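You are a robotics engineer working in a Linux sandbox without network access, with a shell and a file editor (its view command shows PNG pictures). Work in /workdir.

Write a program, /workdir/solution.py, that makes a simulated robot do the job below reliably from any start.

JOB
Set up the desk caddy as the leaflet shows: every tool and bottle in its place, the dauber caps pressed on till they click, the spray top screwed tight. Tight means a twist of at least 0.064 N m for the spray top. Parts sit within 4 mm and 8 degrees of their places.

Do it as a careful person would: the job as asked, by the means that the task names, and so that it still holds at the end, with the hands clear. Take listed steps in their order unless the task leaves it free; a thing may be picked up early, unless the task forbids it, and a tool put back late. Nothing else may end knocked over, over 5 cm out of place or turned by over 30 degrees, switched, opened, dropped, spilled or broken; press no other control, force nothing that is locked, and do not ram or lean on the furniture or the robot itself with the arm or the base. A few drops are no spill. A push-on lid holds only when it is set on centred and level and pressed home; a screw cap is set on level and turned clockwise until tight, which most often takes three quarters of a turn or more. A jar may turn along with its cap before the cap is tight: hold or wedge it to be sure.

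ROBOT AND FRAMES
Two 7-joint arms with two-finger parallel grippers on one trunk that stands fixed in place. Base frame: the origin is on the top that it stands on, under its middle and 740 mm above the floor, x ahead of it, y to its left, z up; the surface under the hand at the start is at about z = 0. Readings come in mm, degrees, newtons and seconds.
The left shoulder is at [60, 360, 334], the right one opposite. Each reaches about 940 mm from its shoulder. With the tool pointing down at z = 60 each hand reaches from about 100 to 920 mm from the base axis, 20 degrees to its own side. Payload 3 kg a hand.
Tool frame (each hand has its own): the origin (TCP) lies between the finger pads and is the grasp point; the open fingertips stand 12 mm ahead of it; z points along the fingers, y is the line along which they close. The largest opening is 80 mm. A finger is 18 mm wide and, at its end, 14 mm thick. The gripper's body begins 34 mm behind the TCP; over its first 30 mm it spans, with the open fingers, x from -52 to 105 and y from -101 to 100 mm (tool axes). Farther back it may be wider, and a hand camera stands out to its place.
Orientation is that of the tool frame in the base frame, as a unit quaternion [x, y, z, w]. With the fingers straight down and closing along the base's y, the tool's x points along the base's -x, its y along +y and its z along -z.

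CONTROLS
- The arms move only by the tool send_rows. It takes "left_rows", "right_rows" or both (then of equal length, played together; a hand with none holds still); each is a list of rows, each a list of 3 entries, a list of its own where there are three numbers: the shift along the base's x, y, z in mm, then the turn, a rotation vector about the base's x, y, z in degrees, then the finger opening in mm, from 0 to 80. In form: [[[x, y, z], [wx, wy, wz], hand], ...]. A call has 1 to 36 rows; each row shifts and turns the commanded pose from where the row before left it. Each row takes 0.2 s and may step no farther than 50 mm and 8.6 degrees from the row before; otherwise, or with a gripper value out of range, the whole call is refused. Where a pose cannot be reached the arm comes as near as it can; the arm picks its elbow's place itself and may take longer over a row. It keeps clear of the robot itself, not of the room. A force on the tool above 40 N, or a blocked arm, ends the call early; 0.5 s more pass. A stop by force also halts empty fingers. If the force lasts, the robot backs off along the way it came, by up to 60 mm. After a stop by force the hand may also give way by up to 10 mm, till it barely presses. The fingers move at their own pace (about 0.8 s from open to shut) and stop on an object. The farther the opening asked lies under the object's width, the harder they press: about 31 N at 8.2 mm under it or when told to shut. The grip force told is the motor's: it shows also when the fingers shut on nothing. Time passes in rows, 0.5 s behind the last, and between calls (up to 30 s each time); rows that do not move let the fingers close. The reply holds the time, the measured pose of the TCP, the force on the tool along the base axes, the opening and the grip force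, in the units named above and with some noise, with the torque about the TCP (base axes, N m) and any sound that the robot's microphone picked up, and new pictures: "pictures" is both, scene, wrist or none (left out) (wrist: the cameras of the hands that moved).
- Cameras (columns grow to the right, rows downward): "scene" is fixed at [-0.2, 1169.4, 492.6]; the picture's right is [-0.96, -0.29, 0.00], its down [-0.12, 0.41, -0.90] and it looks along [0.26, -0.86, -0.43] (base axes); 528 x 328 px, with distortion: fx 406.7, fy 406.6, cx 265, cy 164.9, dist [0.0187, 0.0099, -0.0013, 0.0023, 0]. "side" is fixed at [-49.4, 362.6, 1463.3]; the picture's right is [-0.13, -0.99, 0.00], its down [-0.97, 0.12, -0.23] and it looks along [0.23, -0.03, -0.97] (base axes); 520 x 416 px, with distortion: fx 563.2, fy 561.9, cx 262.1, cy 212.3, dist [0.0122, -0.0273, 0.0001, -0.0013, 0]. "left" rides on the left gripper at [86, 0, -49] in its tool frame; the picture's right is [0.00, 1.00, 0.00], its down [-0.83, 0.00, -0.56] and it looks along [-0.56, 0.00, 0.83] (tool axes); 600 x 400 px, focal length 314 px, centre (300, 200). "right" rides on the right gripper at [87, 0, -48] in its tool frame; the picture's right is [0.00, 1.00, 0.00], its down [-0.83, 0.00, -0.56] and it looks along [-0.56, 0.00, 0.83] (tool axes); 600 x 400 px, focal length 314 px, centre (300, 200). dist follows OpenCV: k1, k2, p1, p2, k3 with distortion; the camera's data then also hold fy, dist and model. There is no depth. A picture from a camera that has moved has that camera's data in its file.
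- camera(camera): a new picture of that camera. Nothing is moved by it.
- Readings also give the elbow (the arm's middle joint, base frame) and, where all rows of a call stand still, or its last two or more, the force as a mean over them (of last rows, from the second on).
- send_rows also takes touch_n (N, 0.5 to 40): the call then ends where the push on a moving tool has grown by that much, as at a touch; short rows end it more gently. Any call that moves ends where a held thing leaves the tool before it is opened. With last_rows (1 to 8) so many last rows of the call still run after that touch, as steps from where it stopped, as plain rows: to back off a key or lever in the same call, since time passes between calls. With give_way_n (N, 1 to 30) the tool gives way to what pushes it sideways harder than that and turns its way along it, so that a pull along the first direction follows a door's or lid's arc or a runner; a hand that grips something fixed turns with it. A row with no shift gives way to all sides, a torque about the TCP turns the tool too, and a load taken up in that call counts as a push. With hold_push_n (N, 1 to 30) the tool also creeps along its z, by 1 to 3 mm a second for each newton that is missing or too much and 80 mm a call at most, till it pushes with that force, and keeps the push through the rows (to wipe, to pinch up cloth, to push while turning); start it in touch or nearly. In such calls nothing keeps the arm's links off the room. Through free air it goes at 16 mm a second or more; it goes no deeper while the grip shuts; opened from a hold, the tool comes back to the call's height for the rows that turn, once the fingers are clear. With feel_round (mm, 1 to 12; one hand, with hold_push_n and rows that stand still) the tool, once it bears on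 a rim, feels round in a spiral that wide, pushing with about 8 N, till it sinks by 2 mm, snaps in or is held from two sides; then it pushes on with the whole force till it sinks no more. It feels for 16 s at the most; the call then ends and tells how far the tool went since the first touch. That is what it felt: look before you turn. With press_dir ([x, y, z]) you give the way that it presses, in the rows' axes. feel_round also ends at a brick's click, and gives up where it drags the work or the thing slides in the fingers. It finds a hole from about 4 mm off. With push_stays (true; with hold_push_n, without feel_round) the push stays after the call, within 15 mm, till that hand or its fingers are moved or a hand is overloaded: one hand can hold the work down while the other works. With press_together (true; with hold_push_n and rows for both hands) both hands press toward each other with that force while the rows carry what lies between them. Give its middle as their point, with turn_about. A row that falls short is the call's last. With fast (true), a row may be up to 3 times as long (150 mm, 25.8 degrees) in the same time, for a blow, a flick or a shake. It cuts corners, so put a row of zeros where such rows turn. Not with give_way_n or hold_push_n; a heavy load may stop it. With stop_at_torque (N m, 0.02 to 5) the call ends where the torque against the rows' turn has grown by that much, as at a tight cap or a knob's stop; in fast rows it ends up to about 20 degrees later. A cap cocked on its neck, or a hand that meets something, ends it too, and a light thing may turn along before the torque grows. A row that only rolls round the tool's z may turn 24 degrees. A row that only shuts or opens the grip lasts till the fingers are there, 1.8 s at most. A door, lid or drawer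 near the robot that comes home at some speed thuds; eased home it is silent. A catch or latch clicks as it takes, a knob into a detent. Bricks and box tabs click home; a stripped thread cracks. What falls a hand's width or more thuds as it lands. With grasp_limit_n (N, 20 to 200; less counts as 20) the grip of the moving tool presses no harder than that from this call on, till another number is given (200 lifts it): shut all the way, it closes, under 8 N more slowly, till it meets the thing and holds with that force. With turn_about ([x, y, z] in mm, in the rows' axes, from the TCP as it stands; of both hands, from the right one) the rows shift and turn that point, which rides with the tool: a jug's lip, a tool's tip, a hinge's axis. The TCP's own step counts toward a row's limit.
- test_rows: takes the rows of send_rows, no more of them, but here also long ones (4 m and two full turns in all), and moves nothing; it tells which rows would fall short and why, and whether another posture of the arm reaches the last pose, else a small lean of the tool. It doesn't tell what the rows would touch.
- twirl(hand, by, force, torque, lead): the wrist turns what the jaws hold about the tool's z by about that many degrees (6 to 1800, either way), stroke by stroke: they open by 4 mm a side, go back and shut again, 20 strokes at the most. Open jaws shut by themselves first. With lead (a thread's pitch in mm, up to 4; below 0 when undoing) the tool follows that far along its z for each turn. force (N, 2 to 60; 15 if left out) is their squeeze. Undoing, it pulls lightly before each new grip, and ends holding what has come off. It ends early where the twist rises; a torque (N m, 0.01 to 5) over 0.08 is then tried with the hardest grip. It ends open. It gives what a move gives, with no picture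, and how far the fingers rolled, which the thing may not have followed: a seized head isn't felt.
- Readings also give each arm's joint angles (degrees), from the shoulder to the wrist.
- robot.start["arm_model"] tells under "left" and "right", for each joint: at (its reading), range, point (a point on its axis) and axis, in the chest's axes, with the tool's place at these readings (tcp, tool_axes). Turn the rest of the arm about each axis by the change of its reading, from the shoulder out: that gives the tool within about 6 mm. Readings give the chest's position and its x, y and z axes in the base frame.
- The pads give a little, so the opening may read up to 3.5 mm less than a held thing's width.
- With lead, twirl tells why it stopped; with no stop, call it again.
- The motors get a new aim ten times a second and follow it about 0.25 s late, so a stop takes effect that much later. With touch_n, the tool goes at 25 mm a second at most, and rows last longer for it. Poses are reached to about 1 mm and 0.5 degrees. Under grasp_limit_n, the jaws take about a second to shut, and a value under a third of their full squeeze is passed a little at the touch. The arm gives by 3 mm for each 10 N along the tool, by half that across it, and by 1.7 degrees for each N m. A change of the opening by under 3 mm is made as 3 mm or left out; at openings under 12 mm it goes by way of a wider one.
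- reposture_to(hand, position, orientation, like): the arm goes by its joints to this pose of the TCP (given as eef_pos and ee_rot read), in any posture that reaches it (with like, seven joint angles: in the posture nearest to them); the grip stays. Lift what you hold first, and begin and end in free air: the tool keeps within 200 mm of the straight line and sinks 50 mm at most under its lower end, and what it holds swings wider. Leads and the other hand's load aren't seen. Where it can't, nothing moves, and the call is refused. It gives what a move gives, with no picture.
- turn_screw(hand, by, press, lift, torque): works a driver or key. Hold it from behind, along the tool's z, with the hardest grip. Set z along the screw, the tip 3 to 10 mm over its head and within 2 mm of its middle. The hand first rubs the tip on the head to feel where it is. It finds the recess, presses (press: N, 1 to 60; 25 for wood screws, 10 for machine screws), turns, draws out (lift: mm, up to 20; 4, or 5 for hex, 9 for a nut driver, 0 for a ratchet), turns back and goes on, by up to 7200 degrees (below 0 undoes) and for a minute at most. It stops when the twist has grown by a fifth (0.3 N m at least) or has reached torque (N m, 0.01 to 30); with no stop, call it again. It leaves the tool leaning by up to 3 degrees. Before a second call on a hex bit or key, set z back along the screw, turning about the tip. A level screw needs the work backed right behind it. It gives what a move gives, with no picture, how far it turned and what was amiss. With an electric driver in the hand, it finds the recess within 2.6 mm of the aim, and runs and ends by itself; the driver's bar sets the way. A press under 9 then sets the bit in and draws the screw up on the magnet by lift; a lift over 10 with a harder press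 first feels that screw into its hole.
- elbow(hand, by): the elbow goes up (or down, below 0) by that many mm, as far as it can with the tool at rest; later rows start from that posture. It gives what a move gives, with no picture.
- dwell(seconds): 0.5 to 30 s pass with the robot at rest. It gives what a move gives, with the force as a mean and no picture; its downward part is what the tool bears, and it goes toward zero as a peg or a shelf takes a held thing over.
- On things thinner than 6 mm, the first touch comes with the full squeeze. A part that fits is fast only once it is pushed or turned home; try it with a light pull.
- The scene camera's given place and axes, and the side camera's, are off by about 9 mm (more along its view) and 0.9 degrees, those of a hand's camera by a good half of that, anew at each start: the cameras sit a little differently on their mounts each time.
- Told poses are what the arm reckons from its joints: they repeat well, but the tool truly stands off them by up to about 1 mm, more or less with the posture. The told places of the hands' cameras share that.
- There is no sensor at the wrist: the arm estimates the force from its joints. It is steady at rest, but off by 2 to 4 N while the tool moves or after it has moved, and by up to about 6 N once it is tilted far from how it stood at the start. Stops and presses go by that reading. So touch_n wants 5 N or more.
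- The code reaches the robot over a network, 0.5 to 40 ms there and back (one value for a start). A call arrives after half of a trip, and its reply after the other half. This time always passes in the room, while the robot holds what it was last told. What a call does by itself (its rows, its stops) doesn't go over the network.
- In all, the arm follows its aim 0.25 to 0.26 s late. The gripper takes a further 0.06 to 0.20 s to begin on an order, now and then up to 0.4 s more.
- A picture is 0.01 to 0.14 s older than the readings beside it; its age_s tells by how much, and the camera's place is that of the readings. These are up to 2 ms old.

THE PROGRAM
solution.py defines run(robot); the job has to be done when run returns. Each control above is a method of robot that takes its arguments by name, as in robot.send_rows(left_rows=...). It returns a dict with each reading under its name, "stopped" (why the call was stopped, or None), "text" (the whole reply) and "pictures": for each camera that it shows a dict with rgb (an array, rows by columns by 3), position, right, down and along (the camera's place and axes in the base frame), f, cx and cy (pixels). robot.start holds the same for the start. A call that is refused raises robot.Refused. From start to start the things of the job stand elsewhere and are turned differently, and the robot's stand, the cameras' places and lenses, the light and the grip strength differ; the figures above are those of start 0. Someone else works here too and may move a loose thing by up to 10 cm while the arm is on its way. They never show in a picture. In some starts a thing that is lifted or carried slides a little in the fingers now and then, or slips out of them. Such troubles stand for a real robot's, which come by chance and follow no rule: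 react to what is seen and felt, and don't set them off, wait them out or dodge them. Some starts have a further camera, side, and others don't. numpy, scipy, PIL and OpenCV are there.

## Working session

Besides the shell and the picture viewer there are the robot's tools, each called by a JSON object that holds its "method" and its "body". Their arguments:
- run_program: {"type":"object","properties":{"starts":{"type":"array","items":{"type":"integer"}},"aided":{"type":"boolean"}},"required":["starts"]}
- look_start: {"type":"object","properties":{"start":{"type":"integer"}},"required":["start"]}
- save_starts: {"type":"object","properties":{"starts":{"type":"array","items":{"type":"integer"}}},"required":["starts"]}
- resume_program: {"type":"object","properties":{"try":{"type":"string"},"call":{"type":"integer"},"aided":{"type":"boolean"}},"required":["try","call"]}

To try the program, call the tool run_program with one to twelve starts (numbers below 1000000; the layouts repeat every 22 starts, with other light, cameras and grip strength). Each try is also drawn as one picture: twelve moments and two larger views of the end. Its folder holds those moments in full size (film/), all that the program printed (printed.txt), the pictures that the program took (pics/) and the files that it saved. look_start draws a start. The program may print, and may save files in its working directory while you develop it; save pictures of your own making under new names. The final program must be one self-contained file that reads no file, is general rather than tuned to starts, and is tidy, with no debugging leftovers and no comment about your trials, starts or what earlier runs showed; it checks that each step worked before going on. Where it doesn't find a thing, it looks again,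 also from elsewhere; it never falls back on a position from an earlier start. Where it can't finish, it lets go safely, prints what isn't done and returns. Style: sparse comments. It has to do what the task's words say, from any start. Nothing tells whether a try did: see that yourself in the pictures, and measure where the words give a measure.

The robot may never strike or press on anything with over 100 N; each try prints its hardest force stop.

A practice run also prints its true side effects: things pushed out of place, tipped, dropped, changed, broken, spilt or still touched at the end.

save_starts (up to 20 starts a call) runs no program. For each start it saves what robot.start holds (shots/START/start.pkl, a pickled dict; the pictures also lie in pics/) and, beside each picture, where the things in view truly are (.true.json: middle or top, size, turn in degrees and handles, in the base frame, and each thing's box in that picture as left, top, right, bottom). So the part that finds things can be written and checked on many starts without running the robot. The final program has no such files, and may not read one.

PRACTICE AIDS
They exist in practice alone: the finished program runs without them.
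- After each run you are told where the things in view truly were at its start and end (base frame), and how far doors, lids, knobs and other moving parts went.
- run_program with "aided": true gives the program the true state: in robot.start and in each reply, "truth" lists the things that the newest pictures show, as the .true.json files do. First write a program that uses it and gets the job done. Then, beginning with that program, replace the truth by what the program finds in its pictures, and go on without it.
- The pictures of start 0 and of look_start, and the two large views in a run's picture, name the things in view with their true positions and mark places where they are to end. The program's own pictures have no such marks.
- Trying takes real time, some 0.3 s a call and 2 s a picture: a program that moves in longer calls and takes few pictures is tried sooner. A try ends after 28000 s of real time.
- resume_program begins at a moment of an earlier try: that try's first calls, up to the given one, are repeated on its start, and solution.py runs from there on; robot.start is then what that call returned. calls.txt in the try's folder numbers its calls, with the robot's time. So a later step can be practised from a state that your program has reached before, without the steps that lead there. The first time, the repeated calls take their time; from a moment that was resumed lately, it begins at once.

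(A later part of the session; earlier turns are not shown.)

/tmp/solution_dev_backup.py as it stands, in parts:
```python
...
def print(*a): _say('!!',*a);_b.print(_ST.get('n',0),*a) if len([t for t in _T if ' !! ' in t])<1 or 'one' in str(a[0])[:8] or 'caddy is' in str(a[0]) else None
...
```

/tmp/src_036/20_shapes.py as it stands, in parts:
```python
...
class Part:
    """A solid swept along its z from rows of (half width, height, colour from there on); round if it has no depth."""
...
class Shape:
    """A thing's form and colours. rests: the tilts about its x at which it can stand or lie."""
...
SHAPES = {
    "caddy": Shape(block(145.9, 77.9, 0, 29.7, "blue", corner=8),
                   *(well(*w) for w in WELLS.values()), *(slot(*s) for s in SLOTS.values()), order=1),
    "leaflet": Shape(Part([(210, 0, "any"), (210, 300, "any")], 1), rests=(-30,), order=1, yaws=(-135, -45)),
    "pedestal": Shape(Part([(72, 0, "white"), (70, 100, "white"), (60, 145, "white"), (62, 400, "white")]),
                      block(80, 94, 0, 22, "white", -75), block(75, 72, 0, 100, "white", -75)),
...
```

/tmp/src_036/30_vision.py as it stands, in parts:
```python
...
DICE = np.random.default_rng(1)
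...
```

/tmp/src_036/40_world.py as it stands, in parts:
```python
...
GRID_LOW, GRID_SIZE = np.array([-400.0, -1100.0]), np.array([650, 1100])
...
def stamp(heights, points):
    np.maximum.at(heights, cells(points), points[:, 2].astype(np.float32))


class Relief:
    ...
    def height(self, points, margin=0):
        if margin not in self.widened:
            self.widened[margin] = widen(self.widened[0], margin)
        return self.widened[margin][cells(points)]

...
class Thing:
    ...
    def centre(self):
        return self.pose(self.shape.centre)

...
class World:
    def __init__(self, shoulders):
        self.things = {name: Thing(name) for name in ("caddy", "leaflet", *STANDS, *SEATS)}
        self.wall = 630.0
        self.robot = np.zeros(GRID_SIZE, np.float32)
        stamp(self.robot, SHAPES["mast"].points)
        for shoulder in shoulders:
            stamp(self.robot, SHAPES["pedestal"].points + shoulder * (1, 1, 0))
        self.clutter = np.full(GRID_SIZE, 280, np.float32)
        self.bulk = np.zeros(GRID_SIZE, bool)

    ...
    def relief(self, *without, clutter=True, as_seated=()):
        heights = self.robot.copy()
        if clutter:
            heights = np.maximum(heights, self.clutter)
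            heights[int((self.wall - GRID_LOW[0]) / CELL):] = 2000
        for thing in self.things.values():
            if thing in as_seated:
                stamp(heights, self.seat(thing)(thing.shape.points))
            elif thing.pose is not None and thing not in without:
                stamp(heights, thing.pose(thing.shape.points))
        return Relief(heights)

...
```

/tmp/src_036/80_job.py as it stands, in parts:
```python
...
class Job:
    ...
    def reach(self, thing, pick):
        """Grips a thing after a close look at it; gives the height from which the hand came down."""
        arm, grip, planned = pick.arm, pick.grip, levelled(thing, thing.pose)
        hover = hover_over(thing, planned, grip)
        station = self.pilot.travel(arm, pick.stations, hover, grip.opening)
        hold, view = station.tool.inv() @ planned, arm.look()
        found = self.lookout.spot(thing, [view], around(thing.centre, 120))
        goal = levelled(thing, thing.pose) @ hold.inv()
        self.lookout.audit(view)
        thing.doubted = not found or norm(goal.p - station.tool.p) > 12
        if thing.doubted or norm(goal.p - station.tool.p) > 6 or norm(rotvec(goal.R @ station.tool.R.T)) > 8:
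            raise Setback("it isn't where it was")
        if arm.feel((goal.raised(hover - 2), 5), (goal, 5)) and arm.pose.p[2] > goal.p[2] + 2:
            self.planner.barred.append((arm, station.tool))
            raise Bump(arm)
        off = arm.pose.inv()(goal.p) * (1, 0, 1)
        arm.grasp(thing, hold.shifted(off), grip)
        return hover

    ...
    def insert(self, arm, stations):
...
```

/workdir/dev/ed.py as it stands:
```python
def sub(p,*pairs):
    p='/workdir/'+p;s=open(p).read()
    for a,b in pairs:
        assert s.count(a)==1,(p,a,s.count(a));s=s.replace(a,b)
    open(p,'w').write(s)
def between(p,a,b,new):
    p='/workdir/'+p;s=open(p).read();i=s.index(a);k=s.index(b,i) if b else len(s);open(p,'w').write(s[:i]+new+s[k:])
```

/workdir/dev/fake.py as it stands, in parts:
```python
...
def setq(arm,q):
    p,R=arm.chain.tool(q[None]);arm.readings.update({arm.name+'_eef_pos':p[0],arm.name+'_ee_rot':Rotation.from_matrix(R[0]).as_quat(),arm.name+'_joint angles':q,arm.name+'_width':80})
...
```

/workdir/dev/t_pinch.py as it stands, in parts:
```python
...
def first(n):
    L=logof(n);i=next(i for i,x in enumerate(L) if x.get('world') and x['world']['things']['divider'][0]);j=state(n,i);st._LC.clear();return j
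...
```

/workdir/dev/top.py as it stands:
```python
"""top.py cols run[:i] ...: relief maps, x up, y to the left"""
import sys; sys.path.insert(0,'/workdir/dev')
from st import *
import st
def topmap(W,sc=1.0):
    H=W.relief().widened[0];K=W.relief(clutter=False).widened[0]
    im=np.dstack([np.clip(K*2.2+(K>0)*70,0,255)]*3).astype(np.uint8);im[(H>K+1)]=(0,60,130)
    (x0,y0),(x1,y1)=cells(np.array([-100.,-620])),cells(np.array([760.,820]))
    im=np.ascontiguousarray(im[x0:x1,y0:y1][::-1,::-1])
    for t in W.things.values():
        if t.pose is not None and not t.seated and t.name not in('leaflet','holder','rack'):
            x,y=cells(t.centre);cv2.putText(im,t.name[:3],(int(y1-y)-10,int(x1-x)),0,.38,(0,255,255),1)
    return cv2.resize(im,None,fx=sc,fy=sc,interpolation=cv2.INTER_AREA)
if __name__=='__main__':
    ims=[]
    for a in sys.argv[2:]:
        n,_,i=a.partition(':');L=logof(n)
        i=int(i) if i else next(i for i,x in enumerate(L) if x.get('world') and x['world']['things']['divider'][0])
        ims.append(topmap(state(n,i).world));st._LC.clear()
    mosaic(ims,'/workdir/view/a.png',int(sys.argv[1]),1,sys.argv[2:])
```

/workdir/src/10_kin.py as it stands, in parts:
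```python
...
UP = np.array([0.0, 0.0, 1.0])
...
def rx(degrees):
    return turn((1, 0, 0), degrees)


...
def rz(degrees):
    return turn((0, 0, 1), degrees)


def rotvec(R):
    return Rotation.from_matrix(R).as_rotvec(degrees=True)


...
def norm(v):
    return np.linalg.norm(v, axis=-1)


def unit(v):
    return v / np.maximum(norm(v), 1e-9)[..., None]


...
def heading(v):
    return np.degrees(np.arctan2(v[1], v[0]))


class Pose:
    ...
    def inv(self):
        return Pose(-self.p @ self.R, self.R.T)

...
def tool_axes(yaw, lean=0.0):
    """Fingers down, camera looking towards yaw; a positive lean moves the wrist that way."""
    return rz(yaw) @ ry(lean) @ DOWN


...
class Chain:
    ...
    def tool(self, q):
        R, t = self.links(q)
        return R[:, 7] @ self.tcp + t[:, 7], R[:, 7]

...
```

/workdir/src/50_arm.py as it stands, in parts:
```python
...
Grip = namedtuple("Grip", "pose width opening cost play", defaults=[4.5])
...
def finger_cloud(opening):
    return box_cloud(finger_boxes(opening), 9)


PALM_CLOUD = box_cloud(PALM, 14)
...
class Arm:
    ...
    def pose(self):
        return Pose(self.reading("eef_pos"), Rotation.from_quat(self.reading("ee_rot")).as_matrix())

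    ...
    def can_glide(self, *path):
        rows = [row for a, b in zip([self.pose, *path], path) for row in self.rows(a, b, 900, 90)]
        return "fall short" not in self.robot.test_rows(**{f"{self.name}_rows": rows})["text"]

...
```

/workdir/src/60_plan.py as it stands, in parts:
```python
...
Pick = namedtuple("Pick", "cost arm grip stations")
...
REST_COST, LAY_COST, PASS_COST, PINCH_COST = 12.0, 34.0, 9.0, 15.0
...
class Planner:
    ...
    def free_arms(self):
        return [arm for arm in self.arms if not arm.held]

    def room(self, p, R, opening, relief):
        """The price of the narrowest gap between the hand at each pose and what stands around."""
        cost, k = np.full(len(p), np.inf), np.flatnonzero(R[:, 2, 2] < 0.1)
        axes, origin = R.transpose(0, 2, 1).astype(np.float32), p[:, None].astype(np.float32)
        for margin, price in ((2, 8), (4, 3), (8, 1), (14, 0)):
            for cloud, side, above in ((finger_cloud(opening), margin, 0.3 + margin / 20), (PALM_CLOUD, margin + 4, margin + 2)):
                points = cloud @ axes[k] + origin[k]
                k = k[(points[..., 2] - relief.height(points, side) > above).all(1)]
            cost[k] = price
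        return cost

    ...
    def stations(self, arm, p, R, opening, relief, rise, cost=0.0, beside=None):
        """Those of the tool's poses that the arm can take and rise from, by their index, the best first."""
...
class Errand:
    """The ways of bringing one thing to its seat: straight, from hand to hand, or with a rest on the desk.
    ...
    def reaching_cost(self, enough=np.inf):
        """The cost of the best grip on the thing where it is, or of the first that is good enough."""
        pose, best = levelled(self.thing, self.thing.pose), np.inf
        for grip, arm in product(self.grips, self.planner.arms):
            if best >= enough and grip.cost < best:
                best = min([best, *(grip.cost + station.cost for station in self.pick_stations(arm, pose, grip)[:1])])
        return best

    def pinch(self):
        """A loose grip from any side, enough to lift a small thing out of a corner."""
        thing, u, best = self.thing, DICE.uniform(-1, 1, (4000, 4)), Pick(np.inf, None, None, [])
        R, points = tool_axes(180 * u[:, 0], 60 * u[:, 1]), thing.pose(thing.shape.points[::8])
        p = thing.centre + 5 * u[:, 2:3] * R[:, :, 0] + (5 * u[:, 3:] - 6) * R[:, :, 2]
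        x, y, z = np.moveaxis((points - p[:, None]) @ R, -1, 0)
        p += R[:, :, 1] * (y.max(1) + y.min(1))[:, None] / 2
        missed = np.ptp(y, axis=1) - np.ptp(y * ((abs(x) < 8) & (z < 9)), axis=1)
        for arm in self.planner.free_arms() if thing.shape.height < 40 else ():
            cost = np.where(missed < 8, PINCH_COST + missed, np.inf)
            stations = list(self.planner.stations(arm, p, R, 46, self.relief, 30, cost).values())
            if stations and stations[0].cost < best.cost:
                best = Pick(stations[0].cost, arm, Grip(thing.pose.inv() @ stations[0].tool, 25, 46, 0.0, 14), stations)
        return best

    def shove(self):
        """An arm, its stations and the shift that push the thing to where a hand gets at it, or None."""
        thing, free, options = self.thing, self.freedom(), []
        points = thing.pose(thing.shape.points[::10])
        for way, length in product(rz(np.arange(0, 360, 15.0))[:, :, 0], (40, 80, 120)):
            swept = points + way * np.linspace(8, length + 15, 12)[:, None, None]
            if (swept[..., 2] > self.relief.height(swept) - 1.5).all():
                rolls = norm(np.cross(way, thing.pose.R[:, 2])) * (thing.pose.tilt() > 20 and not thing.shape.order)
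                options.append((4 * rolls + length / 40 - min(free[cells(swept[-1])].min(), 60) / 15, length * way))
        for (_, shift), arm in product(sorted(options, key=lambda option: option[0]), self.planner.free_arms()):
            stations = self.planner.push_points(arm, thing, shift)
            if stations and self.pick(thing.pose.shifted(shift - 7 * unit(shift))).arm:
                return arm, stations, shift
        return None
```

```bash
cd /workdir && export OMP_NUM_THREADS=1; cat dev/t_pinch.py | head -12; sed -n '/"cap": /,+3p' src/20_shapes.py; cat > dev/t_lane.py <<'E'
import sys; sys.path.insert(0,'/workdir/dev')
from t_pinch import *
from fake import setq
np.set_printoptions(suppress=True,precision=0,linewidth=200)
for n in sys.argv[1:]:
    j=first(n);W=j.world;P=j.planner
    for a in j.arms: a.held=None;setq(a,a.berth.posture)
    for t in j.things:
        if t.pose is None or t.kind!='cap': continue
        d=min(norm(t.centre[:2]-s) for s in((60,360),(60,-360)))
        if d>150: continue
        print(n[-3:],t.name,t.centre,'r%.0f'%d,[(o.name[:6],*(o.centre-t.centre)[:2].round().astype(int).tolist()) for o in j.things if o is not t and o.pose is not None and norm(o.centre-t.centre)<130])
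        u=DICE.uniform(-1,1,(20000,5));R=tool_axes(180*u[:,0],60*u[:,1])@rx(12*u[:,4]);p=t.pose.p+np.c_[0*u[:,0],0*u[:,0],15+7*u[:,3]]+8*u[:,2:3]*unit(R[:,:,0]*(1,1,0))
        c=PALM_CLOUD@R.transpose(0,2,1)+p[:,None];dist=np.minimum(norm(c[...,:2]-(60,360)),norm(c[...,:2]-(60,-360))).min(1)
        for rel,name in ((W.relief(t),'all'),(W.relief(*j.things),'alone')):
          for a in j.arms:
            S=P.stations(a,p,R,46,rel,30,np.where(dist>101,0,np.inf))
            for k in list(S)[:2]:
                s=S[k];print('  ',name,a.name,len(S),'c%.1f'%s.cost,'d%.0f'%dist[k],'yaw%.0f lean%.0f roll%.0f off%.0f z%.0f'%(180*u[k,0],60*u[k,1],12*u[k,4],8*u[k,2],p[k,2]),s.posture)
E
python dev/t_lane.py 036_start308 036_start309 036_start301 036_start297
```

```text
import sys; sys.path.insert(0,'/workdir/dev')
from st import *
import st
np.set_printoptions(suppress=True,precision=0,linewidth=200)
def pinches(P,t,side,N=6000):
    W=P.world;u=DICE.uniform(-1,1,(N,5));R=tool_axes(180*u[:,0],60*u[:,1])@rx(side*u[:,2])
    top=t.pose(t.shape.corners)[:,2].max()
    tip=t.centre*(1,1,0)+UP*(top*(.45+.25*u[:,3:4]))+R[:,:,0]*7*u[:,4:5]
    p=tip-R[:,:,2]*10
    rel=W.relief(t)
    for a in P.arms:
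        S=[(round(float(s.cost),1),int(180*u[i,0]),int(60*u[i,1]),int(side*u[i,2]),int(s.tool.p[2])) for i,s in P.stations(a,p,R,44,rel,30).items()]
    "cap": Shape(Part([(16, 0, "frost"), (16.1, 17.6, "white"), (14.2, 19, "white")]), rests=(0, 90)),
    "spritz bottle": Shape(Part([(14.8, 0, "navy"), (16.8, 2, "navy"), (16.8, 54, "navy"), (15.2, 60.8, "navy"),
                                 (7.2, 67, "navy"), (7.1, 78.7, "navy")]), rests=(0, 90)),
    "mister": Shape(Part([(9.3, 0, "glaze"), (11, 2, "glaze"), (11, 8, "lilac"), (11, 56, "glaze"), (11, 61, "lilac"),
308 third cap [158. 444.  10.] r130 []
   all left 2 c13.4 d107 yaw41 lean50 roll10 off-5 z22 [ 22.  36. -51. 162.  45.  63. -37.]
   all left 2 c13.4 d107 yaw42 lean50 roll10 off-6 z21 [ 21.  35. -50. 162.  46.  63. -37.]
   alone left 2 c13.4 d107 yaw41 lean50 roll10 off-5 z22 [ 22.  36. -51. 162.  45.  63. -37.]
   alone left 2 c13.4 d107 yaw42 lean50 roll10 off-6 z21 [ 21.  35. -50. 162.  46.  63. -37.]
309 first cap [183. 311.  10.] r132 [('dome b', -48, -80)]
301 third cap [161. 274.  10.] r133 []
   all left 8 c8.4 d105 yaw9 lean45 roll-7 off-3 z21 [-64.  43.  55. 168. -49.  51.  57.]
   all left 8 c9.3 d103 yaw9 lean45 roll-7 off-0 z21 [-65.  43.  55. 168. -49.  51.  57.]
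   all right 18 c14.1 d102 yaw106 lean-27 roll8 off8 z21 [ 72.  43.   9. 121.   5. -11. -32.]
   all right 18 c15.1 d107 yaw116 lean-27 roll-3 off6 z21 [ 55.  45.  26. 115.  27.   6. -71.]
   alone left 8 c8.4 d105 yaw9 lean45 roll-7 off-3 z21 [-64.  43.  55. 168. -49.  51.  57.]
   alone left 8 c9.3 d103 yaw9 lean45 roll-7 off-0 z21 [-65.  43.  55. 168. -49.  51.  57.]
   alone right 18 c14.1 d102 yaw106 lean-27 roll8 off8 z21 [ 72.  43.   9. 121.   5. -11. -32.]
   alone right 18 c15.1 d107 yaw116 lean-27 roll-3 off6 z21 [ 55.  45.  26. 115.  27.   6. -71.]
297 second cap [ 107. -231.   10.] r138 []
   all left 139 c11.4 d111 yaw-79 lean-23 roll7 off8 z20 [ 73.  39.   5. 127. -32. -10.  29.]
   all left 139 c11.6 d112 yaw-92 lean-25 roll-0 off8 z19 [ 83.  39.  -5. 127. -36. -13.  26.]
   all right 84 c4.8 d111 yaw109 lean46 roll-8 off-7 z21 [ 77.  16.   3. 167. -19.  44.  -5.]
   all right 84 c5.1 d106 yaw47 lean45 roll6 off-7 z21 [133.  32. -52. 164.  47.  58. -23.]
   alone left 183 c11.4 d111 yaw-79 lean-23 roll7 off8 z20 [ 73.  39.   5. 127. -32. -10.  29.]
   alone left 183 c11.6 d112 yaw-92 lean-25 roll-0 off8 z19 [ 83.  39.  -5. 127. -36. -13.  26.]
   alone right 103 c4.8 d111 yaw109 lean46 roll-8 off-7 z21 [ 77.  16.   3. 167. -19.  44.  -5.]
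   alone right 103 c5.1 d106 yaw47 lean45 roll6 off-7 z21 [133.  32. -52. 164.  47.  58. -23.]
```

```bash
cd /workdir && export OMP_NUM_THREADS=1; python dev/top.py 3 036_start308:60 036_start309:60 036_start301:60
```

```text
(no output)
```

View /workdir/view/a.png

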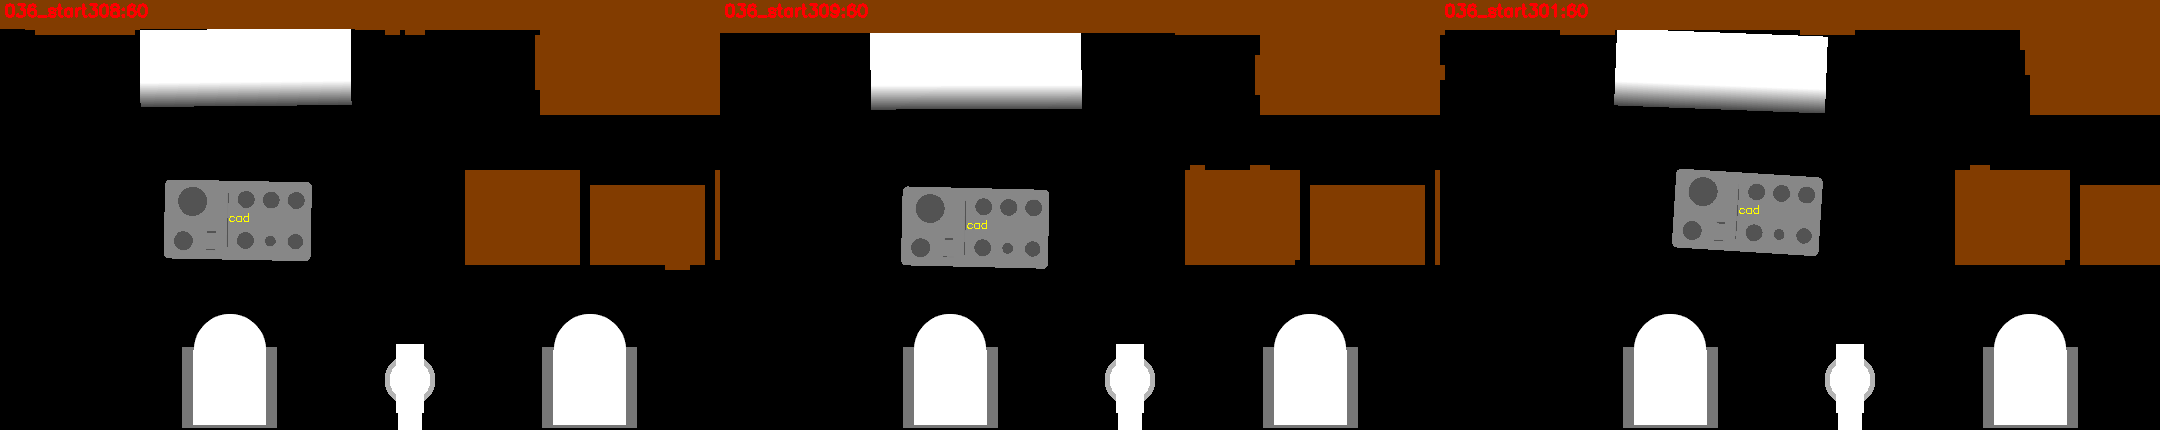

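```bash
cd /workdir && export OMP_NUM_THREADS=1; cat > dev/t_lane2.py <<'E'
import sys; sys.path.insert(0,'/workdir/dev')
from t_pinch import *
from fake import setq
np.set_printoptions(suppress=True,precision=0,linewidth=200)
def keep(p,R):
    c=PALM_CLOUD@R.transpose(0,2,1)+p[:,None];return np.minimum(norm(c[...,:2]-(60,360)),norm(c[...,:2]-(60,-360))).min(1)
for n in sys.argv[1:]:
    j=first(n);W=j.world;P=j.planner
    for a in j.arms: a.held=None;setq(a,a.berth.posture)
    for t in j.things:
        if t.pose is None or t.kind!='cap': continue
        d=min(norm(t.centre[:2]-s) for s in((60,360),(60,-360)))
        if d>135: continue
        print(n[-3:],t.name,t.centre,'r%.0f'%d,'bearing',round(heading(t.centre[:2]-(60,360))))
        for op in (0,80):
          N=12000;u=DICE.uniform(-1,1,(N,6));R=tool_axes(180*u[:,0],55*u[:,1]);wd=heading(t.centre[:2]-(60,360))+np.sign(u[:,2])*(50+50*abs(u[:,2]));way=rz(wd)[:,:,0];side=np.sign(u[:,3])
          tip=np.c_[0*side,side*(op/2+7*(op>0)),8+0*side];p=t.centre-np.einsum('nij,nj->ni',R,tip)-33*way+np.cross(way,UP)*4*u[:,4:5]
          low=(finger_cloud(op)@R.transpose(0,2,1))[...,2].min(1);p[:,2]=7.5+5*u[:,5]-low
          dist=np.min([keep(p+s*way,R) for s in (0,25,50,75)],0);rest=[o for o in j.things if o is not t]
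          for a in j.arms:
            E=P.stations(a,p+75*way,R,op,W.relief(t,*rest),30,np.where(dist>103,0,np.inf)+P.room(p+38*way,R,op,W.relief(t,*rest)))
            S=P.stations(a,p,R,op,W.relief(*rest),30,np.array([E[k].cost if k in E else np.inf for k in range(N)]))
            for k in list(S)[:2]:
                s=S[k];print('  op',op,a.name,len(S),'c%.1f'%s.cost,'d%.0f'%dist[k],'way%.0f yaw%.0f lean%.0f z%.0f'%(wd[k],180*u[k,0],55*u[k,1],p[k,2]),s.posture)
E
python dev/t_lane2.py 036_start308 036_start309 036_start301
```

```text
308 third cap [158. 444.  10.] r130 bearing 41
  op 80 left 4 c14.3 d106 way139 yaw-155 lean-18 z22 [-67.  31.  40. 161. 122. -24.  56.]
  op 80 left 4 c16.9 d105 way-38 yaw-149 lean-15 z22 [-69.  24.  26. 164. 121. -16.  47.]
309 first cap [183. 311.  10.] r132 bearing -22
  op 80 left 1 c25.4 d104 way62 yaw-178 lean-19 z26 [  44.   27.  -25.  160. -125.  -22.  -34.]
  op 80 right 1 c29.7 d104 way62 yaw-178 lean-19 z26 [  66.   41.   11.  108.   18.   39. -123.]
301 third cap [161. 274.  10.] r133 bearing -41
  op 80 left 29 c8.6 d107 way-115 yaw-30 lean48 z27 [109.  32. -53. 163.  46.  61. -27.]
  op 80 left 29 c8.7 d114 way-141 yaw-30 lean45 z24 [-41.  40.  57. 163. -45.  58.  41.]
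  op 80 right 38 c15.8 d107 way-115 yaw-30 lean48 z27 [ 78.  44.  -6. 106.  78.  52.  40.]
  op 80 right 38 c16.6 d105 way-135 yaw-34 lean44 z24 [ 81.  42.  -8. 109.  80.  47.  42.]
```

```bash
cd /workdir && export OMP_NUM_THREADS=1; cat > dev/t_lane.py <<'E'
import sys; sys.path.insert(0,'/workdir/dev')
from t_pinch import *
from fake import setq
np.set_printoptions(suppress=True,precision=0,linewidth=200)
def keep(p,R):
    c=PALM_CLOUD@R.transpose(0,2,1).astype('f')+p[:,None].astype('f');return np.minimum(norm(c[...,:2]-(60,360)),norm(c[...,:2]-(60,-360))).min(1)
for n in sys.argv[1:]:
    j=first(n);W=j.world;P=j.planner
    for a in j.arms: a.held=None;setq(a,a.berth.posture)
    for t in j.things:
        if t.pose is None or t.kind!='cap': continue
        d=min(norm(t.centre[:2]-s) for s in((60,360),(60,-360)))
        if d>135: continue
        print(n[-3:],t.name,t.centre,'r%.0f'%d)
        for rel,name in ((W.relief(t),'all'),(W.relief(*j.things),'alone')):
          N=30000;u=DICE.uniform(-1,1,(N,4));R=tool_axes(180*u[:,0],60*u[:,1])@rx(14*u[:,3]);p=t.centre+14*u[:,2:3]*unit(R[:,:,0]*(1,1,0));p[:,2]=0
          k=np.flatnonzero(keep(p,R)>99);p,R,u=p[k],R[k],u[k]
          for cl,side,ab in ((finger_cloud(46),2,.6),(PALM_CLOUD,6,4.2)):
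            c=cl@R.transpose(0,2,1)+p[:,None];p[:,2]+=np.maximum(0,(rel.height(c,side)+ab-c[...,2]).max(1))
          k=p[:,2]<32;p,R,u=p[k],R[k],u[k];pts=t.pose(t.shape.points[::4])
          x,y,z=np.moveaxis((pts-p[:,None])@R,-1,0);p+=R[:,:,1]*(y.max(1)+y.min(1))[:,None]/2*0
          pad=(abs(x)<8)&(z<9);missed=np.maximum(y.max(1)-(y*pad).max(1),(y*pad).min(1)-y.min(1));dist=keep(p,R)
          for a in j.arms:
            S=P.stations(a,p,R,46,rel,30,np.where(missed<3,np.maximum(0,106-dist)+2*missed,np.inf))
            for k in list(S)[:2]:
                s=S[k];print('  ',name,a.name,len(S),'c%.1f'%s.cost,'d%.0f m%.1f'%(dist[k],missed[k]),'yaw%.0f lean%.0f roll%.0f off%.0f z%.0f'%(180*u[k,0],60*u[k,1],14*u[k,3],14*u[k,2],p[k,2]),s.posture)
E
time python dev/t_lane.py 036_start308 036_start309 036_start301
```

```text
308 third cap [158. 444.  10.] r130
   all left 113 c12.6 d105 m1.2 yaw-144 lean-17 roll-5 off13 z18 [ -16.   31.  -41.  163. -120.  -22.  -81.]
   all left 113 c13.5 d109 m1.0 yaw37 lean52 roll8 off-3 z23 [ 26.  38. -51. 161.  44.  65. -38.]
   alone left 133 c12.9 d104 m0.7 yaw-115 lean-20 roll0 off13 z15 [ -25.   33.  -38.  161. -122.  -24.  -56.]
   alone left 133 c13.8 d112 m1.2 yaw35 lean53 roll11 off-3 z23 [ 25.  39. -51. 160.  44.  66. -39.]
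309 first cap [183. 311.  10.] r132
   all left 35 c16.1 d106 m1.0 yaw164 lean-17 roll2 off12 z19 [-12.  32.  47. 163. 118. -22.  79.]
   all left 35 c16.4 d106 m0.7 yaw149 lean-19 roll-1 off11 z24 [-13.  35.  48. 162. 120. -27.  65.]
   all right 39 c22.5 d107 m0.8 yaw151 lean-19 roll-1 off11 z24 [ 40.  59.  40.  96. -24.  36. -68.]
   all right 39 c22.6 d106 m0.7 yaw149 lean-19 roll-1 off11 z24 [ 41.  58.  39.  97. -24.  34. -65.]
   alone left 40 c11.7 d105 m0.8 yaw154 lean-17 roll-1 off11 z22 [-13.  31.  48. 164. 118. -22.  71.]
   alone left 40 c16.0 d102 m0.7 yaw148 lean-16 roll-1 off10 z22 [ -8.  30.  46. 165. 118. -21.  69.]
   alone right 46 c18.7 d105 m0.8 yaw154 lean-17 roll-1 off11 z22 [ 42.  58.  38.  95. -26.  37. -68.]
   alone right 46 c22.3 d102 m0.7 yaw148 lean-16 roll-1 off10 z22 [ 43.  57.  38.  96. -26.  35. -62.]
301 third cap [161. 274.  10.] r133
   all left 339 c10.4 d105 m0.5 yaw6 lean47 roll-8 off0 z19 [-60.  44.  53. 166. -47.  54.  55.]
   all left 339 c10.6 d105 m0.1 yaw113 lean-22 roll0 off11 z15 [ 26.  34.  37. 160. 122. -26.  54.]
   all right 494 c14.5 d113 m0.1 yaw112 lean-29 roll1 off12 z16 [ 49.  48.  26. 119. -19.  -6. -29.]
   all right 494 c15.2 d110 m0.2 yaw107 lean-27 roll0 off12 z16 [ 54.  47.  21. 119. -22.  -5. -18.]
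   alone left 376 c10.5 d107 m1.4 yaw-29 lean47 roll-10 off-7 z20 [-31.  36.  52. 162. -45.  60.  42.]
   alone left 376 c10.6 d105 m0.4 yaw111 lean-21 roll-2 off11 z16 [ 22.  34.  39. 160. 122. -26.  51.]
   alone right 521 c15.2 d111 m0.2 yaw118 lean-26 roll1 off12 z16 [ 56.  45.  25. 117.  23.   1. -69.]
   alone right 521 c15.2 d112 m0.4 yaw114 lean-30 roll2 off11 z17 [ 50.  48.  25. 120. -19.  -7. -30.]
real	0m23.081s
user	0m17.409s
sys	0m4.577s
```

```bash
cd /workdir && export OMP_NUM_THREADS=1; sed -n 1,135p src/20_shapes.py
```

```text
# ---------------------------------------------------------------- shapes

# mean, then the lower triangle of the spread, of (log red/green, log blue/green, log brightness) over the table's
COLOURS = {
    "table": (0.00, 0.00, -0.10, 0.028, 0.008, 0.021, 0.018, 0.038, 0.280),
    "blue": (0.03, 0.16, 0.37, 0.030, -0.002, 0.023, 0.039, 0.015, 0.224),
    "shade": (-0.02, 0.19, -0.26, 0.084, -0.028, 0.026, 0.288, -0.040, 0.314),
    "wood": (0.37, -0.21, 0.04, 0.051, -0.047, 0.050, 0.026, 0.173, 0.338),
    "white": (0.19, 0.12, 0.58, 0.024, 0.003, 0.025, 0.040, 0.047, 0.125),
    "black": (0.16, 0.07, -1.11, 0.076, 0.015, 0.052, -0.012, 0.041, 0.462),
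    "teal": (-0.48, 0.08, -0.50, 0.262, 0.008, 0.044, 0.157, 0.045, 0.221),
    "pink": (0.64, 0.22, -0.18, 0.102, 0.023, 0.038, -0.012, 0.037, 0.228),
    "navy": (0.07, 0.69, -1.03, 0.126, 0.043, 0.211, 0.194, -0.102, 0.257),
    "lilac": (0.31, 0.35, -0.01, 0.051, 0.049, 0.070, -0.008, -0.240, 0.316),
    "slate": (0.16, 0.30, -0.35, 0.057, 0.011, 0.026, 0.008, 0.056, 0.163),
    "red": (0.55, 0.09, 0.03, 0.266, 0.023, 0.028, -0.206, 0.075, 0.245),
    "pale": (0.26, 0.05, -0.03, 0.042, -0.004, 0.036, 0.017, -0.010, 0.231),
    "rose": (0.34, 0.08, 0.16, 0.042, 0.004, 0.027, -0.024, 0.096, 0.209),
    "steel": (0.21, 0.03, 0.25, 0.044, -0.009, 0.040, 0.028, 0.180, 0.210),
    "cream": (0.25, -0.16, 0.48, 0.055, -0.040, 0.039, -0.040, 0.011, 0.157),
    "mint": (-0.22, -0.05, 0.12, 0.064, 0.014, 0.025, 0.036, 0.116, 0.166),
    "denim": (0.07, 0.28, -0.17, 0.042, -0.029, 0.046, -0.006, 0.073, 0.219),
    "card": (0.21, 0.05, 0.23, 0.035, -0.003, 0.033, 0.022, -0.003, 0.249),
    "ply": (0.32, -0.14, 0.35, 0.040, -0.036, 0.039, -0.021, 0.060, 0.185),
    "frost": (0.15, 0.10, 0.14, 0.039, 0.019, 0.028, 0.093, 0.073, 0.140),
    "tan": (0.16, -0.06, -0.54, 0.083, -0.018, 0.038, -0.049, 0.144, 0.262),
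    "mirror": (0.02, -0.02, -0.28, 0.052, 0.008, 0.054, 0.053, 0.095, 0.140),
    "hair": (0.16, 0.06, -0.97, 0.105, 0.036, 0.033, -0.322, 0.076, 0.531),
    "chrome": (0.20, 0.01, -0.00, 0.056, -0.036, 0.062, 0.027, 0.102, 0.255),
    "ivory": (0.21, -0.01, 0.49, 0.042, -0.038, 0.047, -0.035, 0.102, 0.213),
    "glaze": (0.17, 0.07, -0.12, 0.098, 0.019, 0.049, 0.063, 0.020, 0.280),
    "bore": (0.23, 0.05, -0.25, 0.026, -0.001, 0.024, -0.049, 0.210, 0.322),
}
COLOUR = {name: k for k, name in enumerate([*COLOURS, "any"])}
RAGGED = [COLOUR[name] for name in ("red", "hair")]


def spread_along(counts):
    """Owner of each of sum(counts) samples, and its share of the way along that owner."""
    owner = np.repeat(np.arange(len(counts)), counts)
    return owner, (np.arange(len(owner)) - np.repeat(np.cumsum(counts) - counts, counts) + 0.5) / counts[owner]


class Part:
    """A solid swept along its z from rows of (half width, height, colour from there on); round if it has no depth."""

    def __init__(self, rows, depth=None, corner=0.3, at=Pose(), hollow=False, rim=None):
        self.half, self.z = np.array([row[:2] for row in rows], float).T
        self.depth, self.at, self.hollow = depth, at, hollow
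        if not hollow:
            rows = [(0, rows[0][1], rows[0][2]), *rows, (0, rows[-1][1], rows[-1][2])]
        else:
            rows = [(0, rows[0][1], rows[0][2]), *rows, (rows[-1][0] + 0.2, *rows[-1][1:])]
        half, z = np.array([row[:2] for row in rows], float).T[..., None]
        if depth is None:
            a = np.radians(np.arange(0, 360, 9))
            x, y, facing = half * np.cos(a), half * np.sin(a), a + np.radians(4.5)
        else:
            arc = np.linspace(0, 90, 6) if corner > 1 else np.array([45.0])
            a = np.radians(np.concatenate([arc + quarter for quarter in (0, 90, 180, 270)]))
            side = np.repeat([(1, 1), (-1, 1), (-1, -1), (1, -1)], len(arc), 0).T
            r = np.minimum(half, corner if corner > 1 else 0)
            x, y = side[0] * (half - r) + r * np.cos(a), side[1] * (depth - r) + r * np.sin(a)
            facing = a + (np.roll(a, -1) - a) % (2 * np.pi) / 2
        corners = np.dstack([x, y, z + 0 * x])
        out = np.c_[np.cos(facing), np.sin(facing), 0 * facing]
        rise, flare = np.diff(z, axis=0), (np.diff(corners, axis=0) * out).sum(2)
        flare = np.where(rise == 0, np.diff(half, axis=0), flare)
        normals = unit(out * rise[..., None] - UP * flare[..., None]) * (-1 if hollow else 1)
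        self.corners, self.normals = at(corners), normals @ at.R.T
        self.colours = np.array([COLOUR[row[2]] for row in rows[:-1]])[:, None] + np.zeros(len(facing), int)
        if rim:
            self.colours[abs(normals[..., 1]) < 0.9] = COLOUR[rim]

    def placed(self, pose):
        part = copy.copy(self)
        part.at, part.corners, part.normals = pose @ self.at, pose(self.corners), self.normals @ pose.R.T
        return part

    def holds(self, points, margin=0.0):
        x, y, z = np.moveaxis(self.at.inv()(points), -1, 0)
        half = np.interp(z, self.z, self.half) + margin
        across = np.hypot(x, y) < half if self.depth is None else (abs(x) < half) & (abs(y) < self.depth + margin)
        return across & (z > self.z[0] - margin) & (z < self.z[-1] + margin + 1.1 * self.hollow)

    def faces(self, step):
        """Points over the surface, with normals, colours and the area that each stands for."""
        after = np.roll(self.corners, -1, 1)
        a, b, c, d = (v.reshape(-1, 3) for v in (self.corners[:-1], after[:-1], self.corners[1:], after[1:]))
        wide = np.maximum(1, np.ceil(np.maximum(norm(b - a), norm(d - c)) / step)).astype(int)
        tall = np.maximum(1, np.ceil(np.maximum(norm(c - a), norm(d - b)) / step)).astype(int)
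        quad, u = spread_along(wide)
        low, high = (a[quad] + u[:, None] * (b - a)[quad]), (c[quad] + u[:, None] * (d - c)[quad])
        strip, v = spread_along(tall[quad])
        quad = quad[strip]
        area = norm(np.cross(d - a, c - b)) / (2 * wide * tall)
        return (low[strip] + v[:, None] * (high - low)[strip], self.normals.reshape(-1, 3)[quad],
                self.colours.ravel()[quad], area[quad])

    def edges(self, step, rng):
        """Points along the mesh's edges, with their direction and the normals and colours on both sides."""
        V, N, C = self.corners, self.normals, self.colours
        middle = (V[:-1] + V[1:] + np.roll(V[:-1] + V[1:], -1, 1)) / 4
        rings = V[1:-1], np.roll(V, -1, 1)[1:-1], N[:-1], N[1:], middle[1:] - middle[:-1]
        seams = V[:-1], V[1:], np.roll(N, 1, 1), N, middle - np.roll(middle, 1, 1)
        a, b, n1, n2, across = (np.vstack([p.reshape(-1, 3), q.reshape(-1, 3)]) for p, q in zip(rings, seams))
        c1, c2 = np.r_[C[:-1].ravel(), C.ravel()], np.r_[C[1:].ravel(), C.ravel()]
        bulging = ((n2 - n1) * across).sum(1) > 1e-6
        k, share = spread_along((norm(b - a) / step + rng.random(len(a))).astype(int) * (bulging | (c1 != c2)))
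        return a[k] + share[:, None] * (b - a)[k], unit(b - a)[k], n1[k], n2[k], c1[k], c2[k], bulging[k]


def hole(x, y, rows, **shape):
    return Part(rows, at=Pose((x, y, 0)), hollow=True, **shape)


def block(half_x, half_y, low, high, colour, x=0.0, y=0.0, **shape):
    return Part([(half_x, low, colour), (half_x, high, colour)], half_y, at=Pose((x, y, 0)), **shape)


class Shape:
    """A thing's form and colours. rests: the tilts about its x at which it can stand or lie."""

    def __init__(self, *parts, rests=(0,), order=0, grain=None, yaws=(0, 360)):
        rng = np.random.default_rng(0)
        self.parts, self.rests, self.order, self.yaws = parts, rests, order, yaws
        self.corners = np.vstack([part.corners.reshape(-1, 3) for part in parts])
        self.size = np.ptp(self.corners, axis=0)
        self.grain = grain or float(np.clip(np.sort(self.size)[1] / 5, 3, 14))
        self.height = self.corners[:, 2].max()
        self.centre = UP * self.height / 2
        self.reach = norm(self.corners - self.centre).max()
        P, N, C, area = (np.concatenate(v) for v in zip(*(part.faces(1.6) for part in parts)))
        bare = ~self.holds(P + 0.3 * N) & self.holds(P - 0.3 * N, 0.2)
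        self.points = P[bare]
```

```bash
cd /workdir && sed -n 135,270p src/20_shapes.py
```

```text
        self.points = P[bare]
        k = rng.choice(len(P), 400, p=area * bare / (area * bare).sum())
        self.skin = P[k], N[k], C[k]
        self.colour = np.bincount(C[k], 1.05 + N[k, 2]).argmax()
        step = np.clip(self.reach / 40, 1.5, 5)
        edges = [np.concatenate(v) for v in zip(*(part.edges(step, rng) for part in parts))]
        P, _, n1, n2, c1, c2, bulging = edges
        out = unit(n1 + n2)
        bare = ~self.holds(P + 0.6 * out) & self.holds(P - 0.6 * out, 0.3)
        self.edges = [v[bare & ~np.isin(c1, RAGGED) & ~np.isin(c2, RAGGED)] for v in edges]
        halo = P + out * np.clip(self.reach / 15, 3, 8)
        share = bare * bulging * ~self.holds(halo, 2) * (0.3 + norm(n1 - n2))
        k = rng.choice(len(P), 400, p=share / share.sum())
        self.halo = halo[k], n1[k], n2[k], c1[k]

    def holds(self, points, margin=0.0):
        solid = np.any([part.holds(points, margin) for part in self.parts if not part.hollow], 0)
        return solid & ~np.any([part.holds(points, -margin) for part in self.parts if part.hollow], 0)

    def resting(self, tilt, floor=0.0):
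        """Its pose at that tilt on a level floor, with its centre over the origin."""
        R = rx(tilt)
        return Pose((*-(R @ self.centre)[:2], floor - (self.corners @ R[2]).min()), R)


def dauber_shape(body):
    return Shape(Part([(15, 0, "glaze"), (17, 2, "glaze"), (17, 8, body), (17, 53.6, "glaze"), (17, 57, body),
                       (17, 63, body), (13.2, 65, body), (13.2, 71.5, body), (12, 72, "slate"), (11.5, 74, "slate"),
                       (8.4, 78, "slate")]), rests=(0, 90))


def rod(start, end, radius, colour):
    along = np.subtract(end, start)
    return Part([(radius, 0, colour), (radius, norm(along), colour)], at=Pose(start, aligned(UP, unit(along))))


def well(x, y, radius):
    return hole(x, y, [(radius, FLOOR, "shade"), (radius, 29, "blue")])


def slot(x, y, half_x, half_y):
    return hole(x, y, [(half_x, FLOOR, "shade"), (half_x, 29, "blue")], depth=half_y)


# The leaflet's plan of the caddy: x runs towards the bottles, y to the back.
FLOOR = 6.0
WELLS = {"black dauber": (16, 42, 17.9), "teal dauber": (66, 42, 17.9), "pink dauber": (116, 42, 17.9),
         "spritz bottle": (16, -40, 17.9), "mister": (66, -40, 11.9), "scrubber": (116, -40, 16.4),
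         "dome brush": (-108, -43, 20), "cup": (-91, 36, 30)}
SLOTS = {"divider": (-20, 0, 1.7, 55.4), "ruler": (-52, -60, 11.4, 1.8), "creaser": (-52, -24, 9.3, 2.8)}
CUP_HOLES = {"glue pen": (7.55, -13.05, 6.4), "detail brush": (-15.05, 0, 5.6), "mop brush": (7.55, 13.05, 7.1)}
HANDLE = Shape(*(rod(a, b, 3.6, "rose") for a, b in pairwise(
    [(-28, 0, 67), (-43, 0, 67), (-49, 0, 61), (-49, 0, 44), (-43, 0, 38), (-28, 0, 37)])))

SHAPES = {
    "caddy": Shape(block(145.9, 77.9, 0, 29.7, "blue", corner=8),
                   *(well(*w) for w in WELLS.values()), *(slot(*s) for s in SLOTS.values()), order=1),
    "leaflet": Shape(Part([(210, 0, "any"), (210, 300, "any")], 1), rests=(-30,), order=1, yaws=(-135, -45)),
    "pedestal": Shape(Part([(72, 0, "white"), (70, 100, "white"), (60, 145, "white"), (62, 400, "white")]),
                      block(80, 94, 0, 22, "white", -75), block(75, 72, 0, 100, "white", -75)),
    "mast": Shape(Part([(50, 0, "black"), (50, 50, "black"), (40, 50, "black"), (40, 90, "black")]),
                  block(68, 27, 88, 107, "black", 3), rod((-20, 0, 100), (-190, 0, 800), 24, "black")),
    "holder": Shape(block(68.5, 19.5, 0, 20, "wood", corner=4), order=2),
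    "rack": Shape(*(block(108, 5, 0, 14, "wood", y=y) for y in (-45, 45)),
                  *(block(5, 45, 0, 6, "wood", x=x) for x in (-93, 93)),
                  *(block(2, 6, 14, 20, "wood", x + dx, y) for x in (-88, 0, 90) for dx in (-12, 12) for y in (-45, 45)),
                  order=2),
    "divider": Shape(Part([(54.8, 0, "card"), (54.8, 25, "card"), (69, 25, "card"), (72, 27, "card"), (72, 70, "card"),
                           (69, 77, "card"), (62, 80, "card")], 1.5, rim="ply"), rests=(0, 90), order=2),
    "black dauber": dauber_shape("black"),
    "teal dauber": dauber_shape("teal"),
    "pink dauber": dauber_shape("pink"),
    "cap": Shape(Part([(16, 0, "frost"), (16.1, 17.6, "white"), (14.2, 19, "white")]), rests=(0, 90)),
    "spritz bottle": Shape(Part([(14.8, 0, "navy"), (16.8, 2, "navy"), (16.8, 54, "navy"), (15.2, 60.8, "navy"),
                                 (7.2, 67, "navy"), (7.1, 78.7, "navy")]), rests=(0, 90)),
    "mister": Shape(Part([(9.3, 0, "glaze"), (11, 2, "glaze"), (11, 8, "lilac"), (11, 56, "glaze"), (11, 61, "lilac"),
                          (11, 79, "lilac"), (8.3, 82, "lilac")]), rests=(0, 90)),
    "scrubber": Shape(Part([(13.8, 0, "pale"), (15.6, 2, "pale"), (15.6, 43, "red"), (17, 52, "red"), (15, 59, "red"),
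                            (8, 62, "red")]), rests=(0, 90)),
    "spray top": Shape(Part([(11.2, 0, "black"), (11.2, 14.6, "black"), (9.5, 16, "black"), (7.3, 16, "black"),
                             (6.7, 33, "black"), (5.5, 34, "black")]), rests=(105, 0)),
    "dome brush": Shape(Part([(17.8, 0, "tan"), (18, 23, "mirror"), (22.3, 23, "mirror"), (26.1, 29, "mirror"),
                              (25.3, 40, "steel"), (22.8, 46, "steel"), (17, 52, "steel"), (9, 56, "steel"),
                              (2, 57, "steel")]), rests=(0, 72)),
    "cup": Shape(Part([(26, 0, "rose"), (28.5, 3, "rose"), (29.3, 7.5, "glaze"), (29.4, 26.7, "rose"),
                       (28.7, 70, "rose"), (27.5, 78.3, "rose")]),
                 hole(0, 0, [(25.7, 70, "white"), (25.8, 70, "rose"), (25.8, 78.2, "rose")]),
                 *(hole(x, y, [(r, 6, "bore"), (r, 70, "white")]) for x, y, r in CUP_HOLES.values()),
                 *HANDLE.parts, rests=(0, 90, -90), order=1),
    "glue pen": Shape(Part([(3, 0, "mint"), (5.6, 3, "mint"), (5.6, 86, "white"), (5.6, 120, "white"),
                            (4, 122, "white")]), rests=(90,)),
    "detail brush": Shape(Part([(3, 0, "denim"), (4.8, 3, "denim"), (4.6, 110, "chrome"), (3.5, 130, "hair"),
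                                (1, 145, "hair")]), rests=(90,)),
    "mop brush": Shape(Part([(4, 0, "black"), (6, 3, "black"), (6, 112.7, "chrome"), (6.5, 130, "hair"), (11.5, 150, "hair"),
                             (8, 164, "hair")]), rests=(90,)),
    "ruler": Shape(Part([(9, 0, "cream"), (11, 2, "cream"), (11, 148, "cream"), (9, 150, "cream")], 1.5),
                   rests=(90,), order=2),
    "creaser": Shape(Part([(7, 0, "ivory"), (9, 2, "ivory"), (9, 100, "ivory"), (6, 116, "ivory"), (1, 130, "ivory")], 2.5),
                     rests=(90,), order=2),
}

# How things lie on their stands before the job.
STANDS = {
    "rack": {name: Pose((x, -65, z), rx(-90)) for name, x, z in (
        ("mop brush", 91, 20), ("ruler", 46, 15.5), ("glue pen", 1, 19.6), ("creaser", -42, 16.5),
        ("detail brush", -87, 18.8))},
    "holder": {"divider": Pose((0, 0, 4))},
}
LOADED = {stand: Shape(*SHAPES[stand].parts, *(part.placed(pose) for name, pose in load.items()
                                               for part in SHAPES[name].parts), order=1, grain=6)
          for stand, load in STANDS.items()}

# Where everything belongs, in the leaflet's order, and how deep it goes in there.
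Seat = namedtuple("Seat", "host place depth")
DAUBERS = ("black dauber", "teal dauber", "pink dauber")
CAPS = ("first cap", "second cap", "third cap")


def in_caddy(*names):
    return {name: Seat("caddy", flat_pose(*{**WELLS, **SLOTS}[name][:2], FLOOR, 90 * (name == "divider")), 24)
            for name in names}


SEATS = {
    **in_caddy("divider", *DAUBERS),
    **{cap: Seat(dauber, Pose((0, 0, 65.5)), 13) for cap, dauber in zip(CAPS, DAUBERS)},
    **in_caddy("spritz bottle", "mister", "scrubber"),
    "spray top": Seat("spritz bottle", Pose((0, 0, 73.5)), 6),
    **in_caddy("dome brush", "cup"),
    **{name: Seat("cup", Pose((x, y, 6)), 72) for name, (x, y, _) in CUP_HOLES.items()},
    **in_caddy("creaser", "ruler"),
}
```

```bash
cd /workdir && export OMP_NUM_THREADS=1; python - <<'E'
import sys; sys.path.insert(0,'dev')
from ed import *
sub('src/20_shapes.py',('''    "mast": Shape(''','''    "keep-out": Shape(Part([(95, 0, "any"), (95, 135, "any"), (78, 165, "any")])),
    "mast": Shape('''))
sub('src/40_world.py',('''        self.robot = np.zeros(GRID_SIZE, np.float32)
''','''        self.robot, self.keep_out = np.zeros((2, *GRID_SIZE), np.float32)
'''),('''+ shoulder * (1, 1, 0))
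''','''+ shoulder * (1, 1, 0))
            stamp(self.keep_out, SHAPES["keep-out"].points + shoulder * (1, 1, 0))
'''),('heights = np.maximum(heights, self.clutter)','heights = np.max([heights, self.keep_out, self.clutter], 0)'))
between('src/60_plan.py','    def pinch(self','    def shove(self','''    def pinch(self):
        """A loose grip from any side, as low as the hand gets, enough to lift a small thing out of a corner."""
        thing, u, best = self.thing, DICE.uniform(-1, 1, (12000, 5)), Pick(np.inf, None, None, [])
        if thing.shape.height > 40:
            return best
        R = tool_axes(180 * u[:, 0], 60 * u[:, 1]) @ rx(12 * u[:, 2] ** 3)
        p = thing.centre + 14 * u[:, 3:4] * unit(R[:, :, 0] * (1, 1, 0))
        hand = np.vstack([PALM_CLOUD, finger_cloud(46)]) @ R.transpose(0, 2, 1).astype("f") + p[:, None].astype("f")
        p[:, 2] += np.maximum(0, (self.relief.height(hand, 6) - hand[..., 2]).max(1) + 4.2) + 4 * u[:, 4] ** 4
        x, y, z = np.moveaxis((thing.pose(thing.shape.points[::6]) - p[:, None]) @ R, -1, 0)
        p += R[:, :, 1] * (y.max(1) + y.min(1))[:, None] / 2
        missed = np.ptp(y, axis=1) - np.ptp(y * ((abs(x) < 8) & (z < 9)), axis=1)
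        cost = np.where(missed < 8, PINCH_COST + missed + abs(u[:, 3]), np.inf)
        for arm in self.planner.free_arms():
            stations = list(self.planner.stations(arm, p, R, 46, self.relief, 30, cost).values())
            if stations and stations[0].cost < best.cost:
                best = Pick(stations[0].cost, arm, Grip(thing.pose.inv() @ stations[0].tool, 25, 46, 0.0, 14), stations)
        return best

''')
sub('src/60_plan.py',('''        cost, k = np.full(len(p), np.inf), np.flatnonzero(R[:, 2, 2] < 0.1)''','''        cost, k = np.full(len(p), np.inf), np.flatnonzero(R[:, 2, 2] < 0.1)'''))
sub('src/80_job.py',('''        if thing.doubted or norm(goal.p - station.tool.p) > 6 or norm(rotvec(goal.R @ station.tool.R.T)) > 8:
''','''        if norm(goal.p - station.tool.p) > 6 or norm(rotvec(goal.R @ station.tool.R.T)) > 8 or not (found and arm.can_glide(goal)):
'''))
E
cat > /tmp/t.py <<'E'
import sys; sys.path.insert(0,'/workdir/dev')
from t_pinch import *
from fake import setq
for n in sys.argv[1:]:
    j=first(n);W=j.world;P=j.planner
    for a in j.arms: a.held=None;setq(a,a.berth.posture)
    for t in j.things:
        if t.pose is None or t.shape.height>40 or min(norm(t.centre[:2]-s) for s in((60,360),(60,-360)))>175: continue
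        t0=time.time();k=Errand(P,t).pinch();s=k.arm and k.stations[0]
        print(n[-3:],t.name,t.centre,'%.1fs'%(time.time()-t0),k.arm and (k.arm.name,round(k.cost,1),len(k.stations),s.tool.p,s.posture),'regular %.1f'%Errand(P,t).reaching_cost())
E
python /tmp/t.py 036_start308 036_start309 036_start301 036_start297 036_start294 036_start300 036_start303 036_start304 036_start305 036_start290
```

```text
308 third cap [158. 444.  10.] 3.8s ('left', np.float64(27.4), 30, array([160., 453.,  27.]), array([  8.,  33., -49., 161.,  47.,  66., -31.])) regular inf
309 first cap [183. 311.  10.] 3.5s ('left', np.float64(29.5), 3, array([193., 309.,  26.]), array([  54.,   34.,  -48.,  162., -120.,  -27.,  -71.])) regular inf
301 third cap [161. 274.  10.] 3.6s ('left', np.float64(22.5), 92, array([159., 273.,  26.]), array([-16.,  37.,  50., 160., -44.,  68.,  34.])) regular 18.1
297 second cap [ 107. -231.   10.] 5.3s ('left', np.float64(20.2), 446, array([ 107., -219.,   20.]), array([  60.,   42.,   15.,  115., -104.,    2.,   84.])) regular 18.0
300 spray top [191. 340.  11.] 3.6s ('left', np.float64(27.3), 3, array([204., 340.,  18.]), array([  32.,   28.,  -41.,  165., -118.,  -18.,  -72.])) regular inf
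303 first cap [181. 275.  10.] 3.3s ('left', np.float64(29.2), 3, array([182., 274.,  24.]), array([  70.,   22.,  -46.,  169., -118.,  -10., -101.])) regular 19.4
304 spray top [174. 255.  11.] 3.9s ('right', np.float64(20.6), 241, array([176., 255.,  23.]), array([ 51.,  46.,  30., 121.,  23.,  -6., -65.])) regular inf
305 first cap [159. 244.  10.] 5.8s ('right', np.float64(17.8), 634, array([160., 243.,  23.]), array([ 59.,  41.,  20., 116.,  28.,  18., -95.])) regular 7.2
305 spray top [182. 476.  11.] 3.3s ('left', np.float64(19.5), 271, array([181., 475.,  18.]), array([ -23.,   21.,  -34.,  166., -120.,   -7.,  -99.])) regular inf
```

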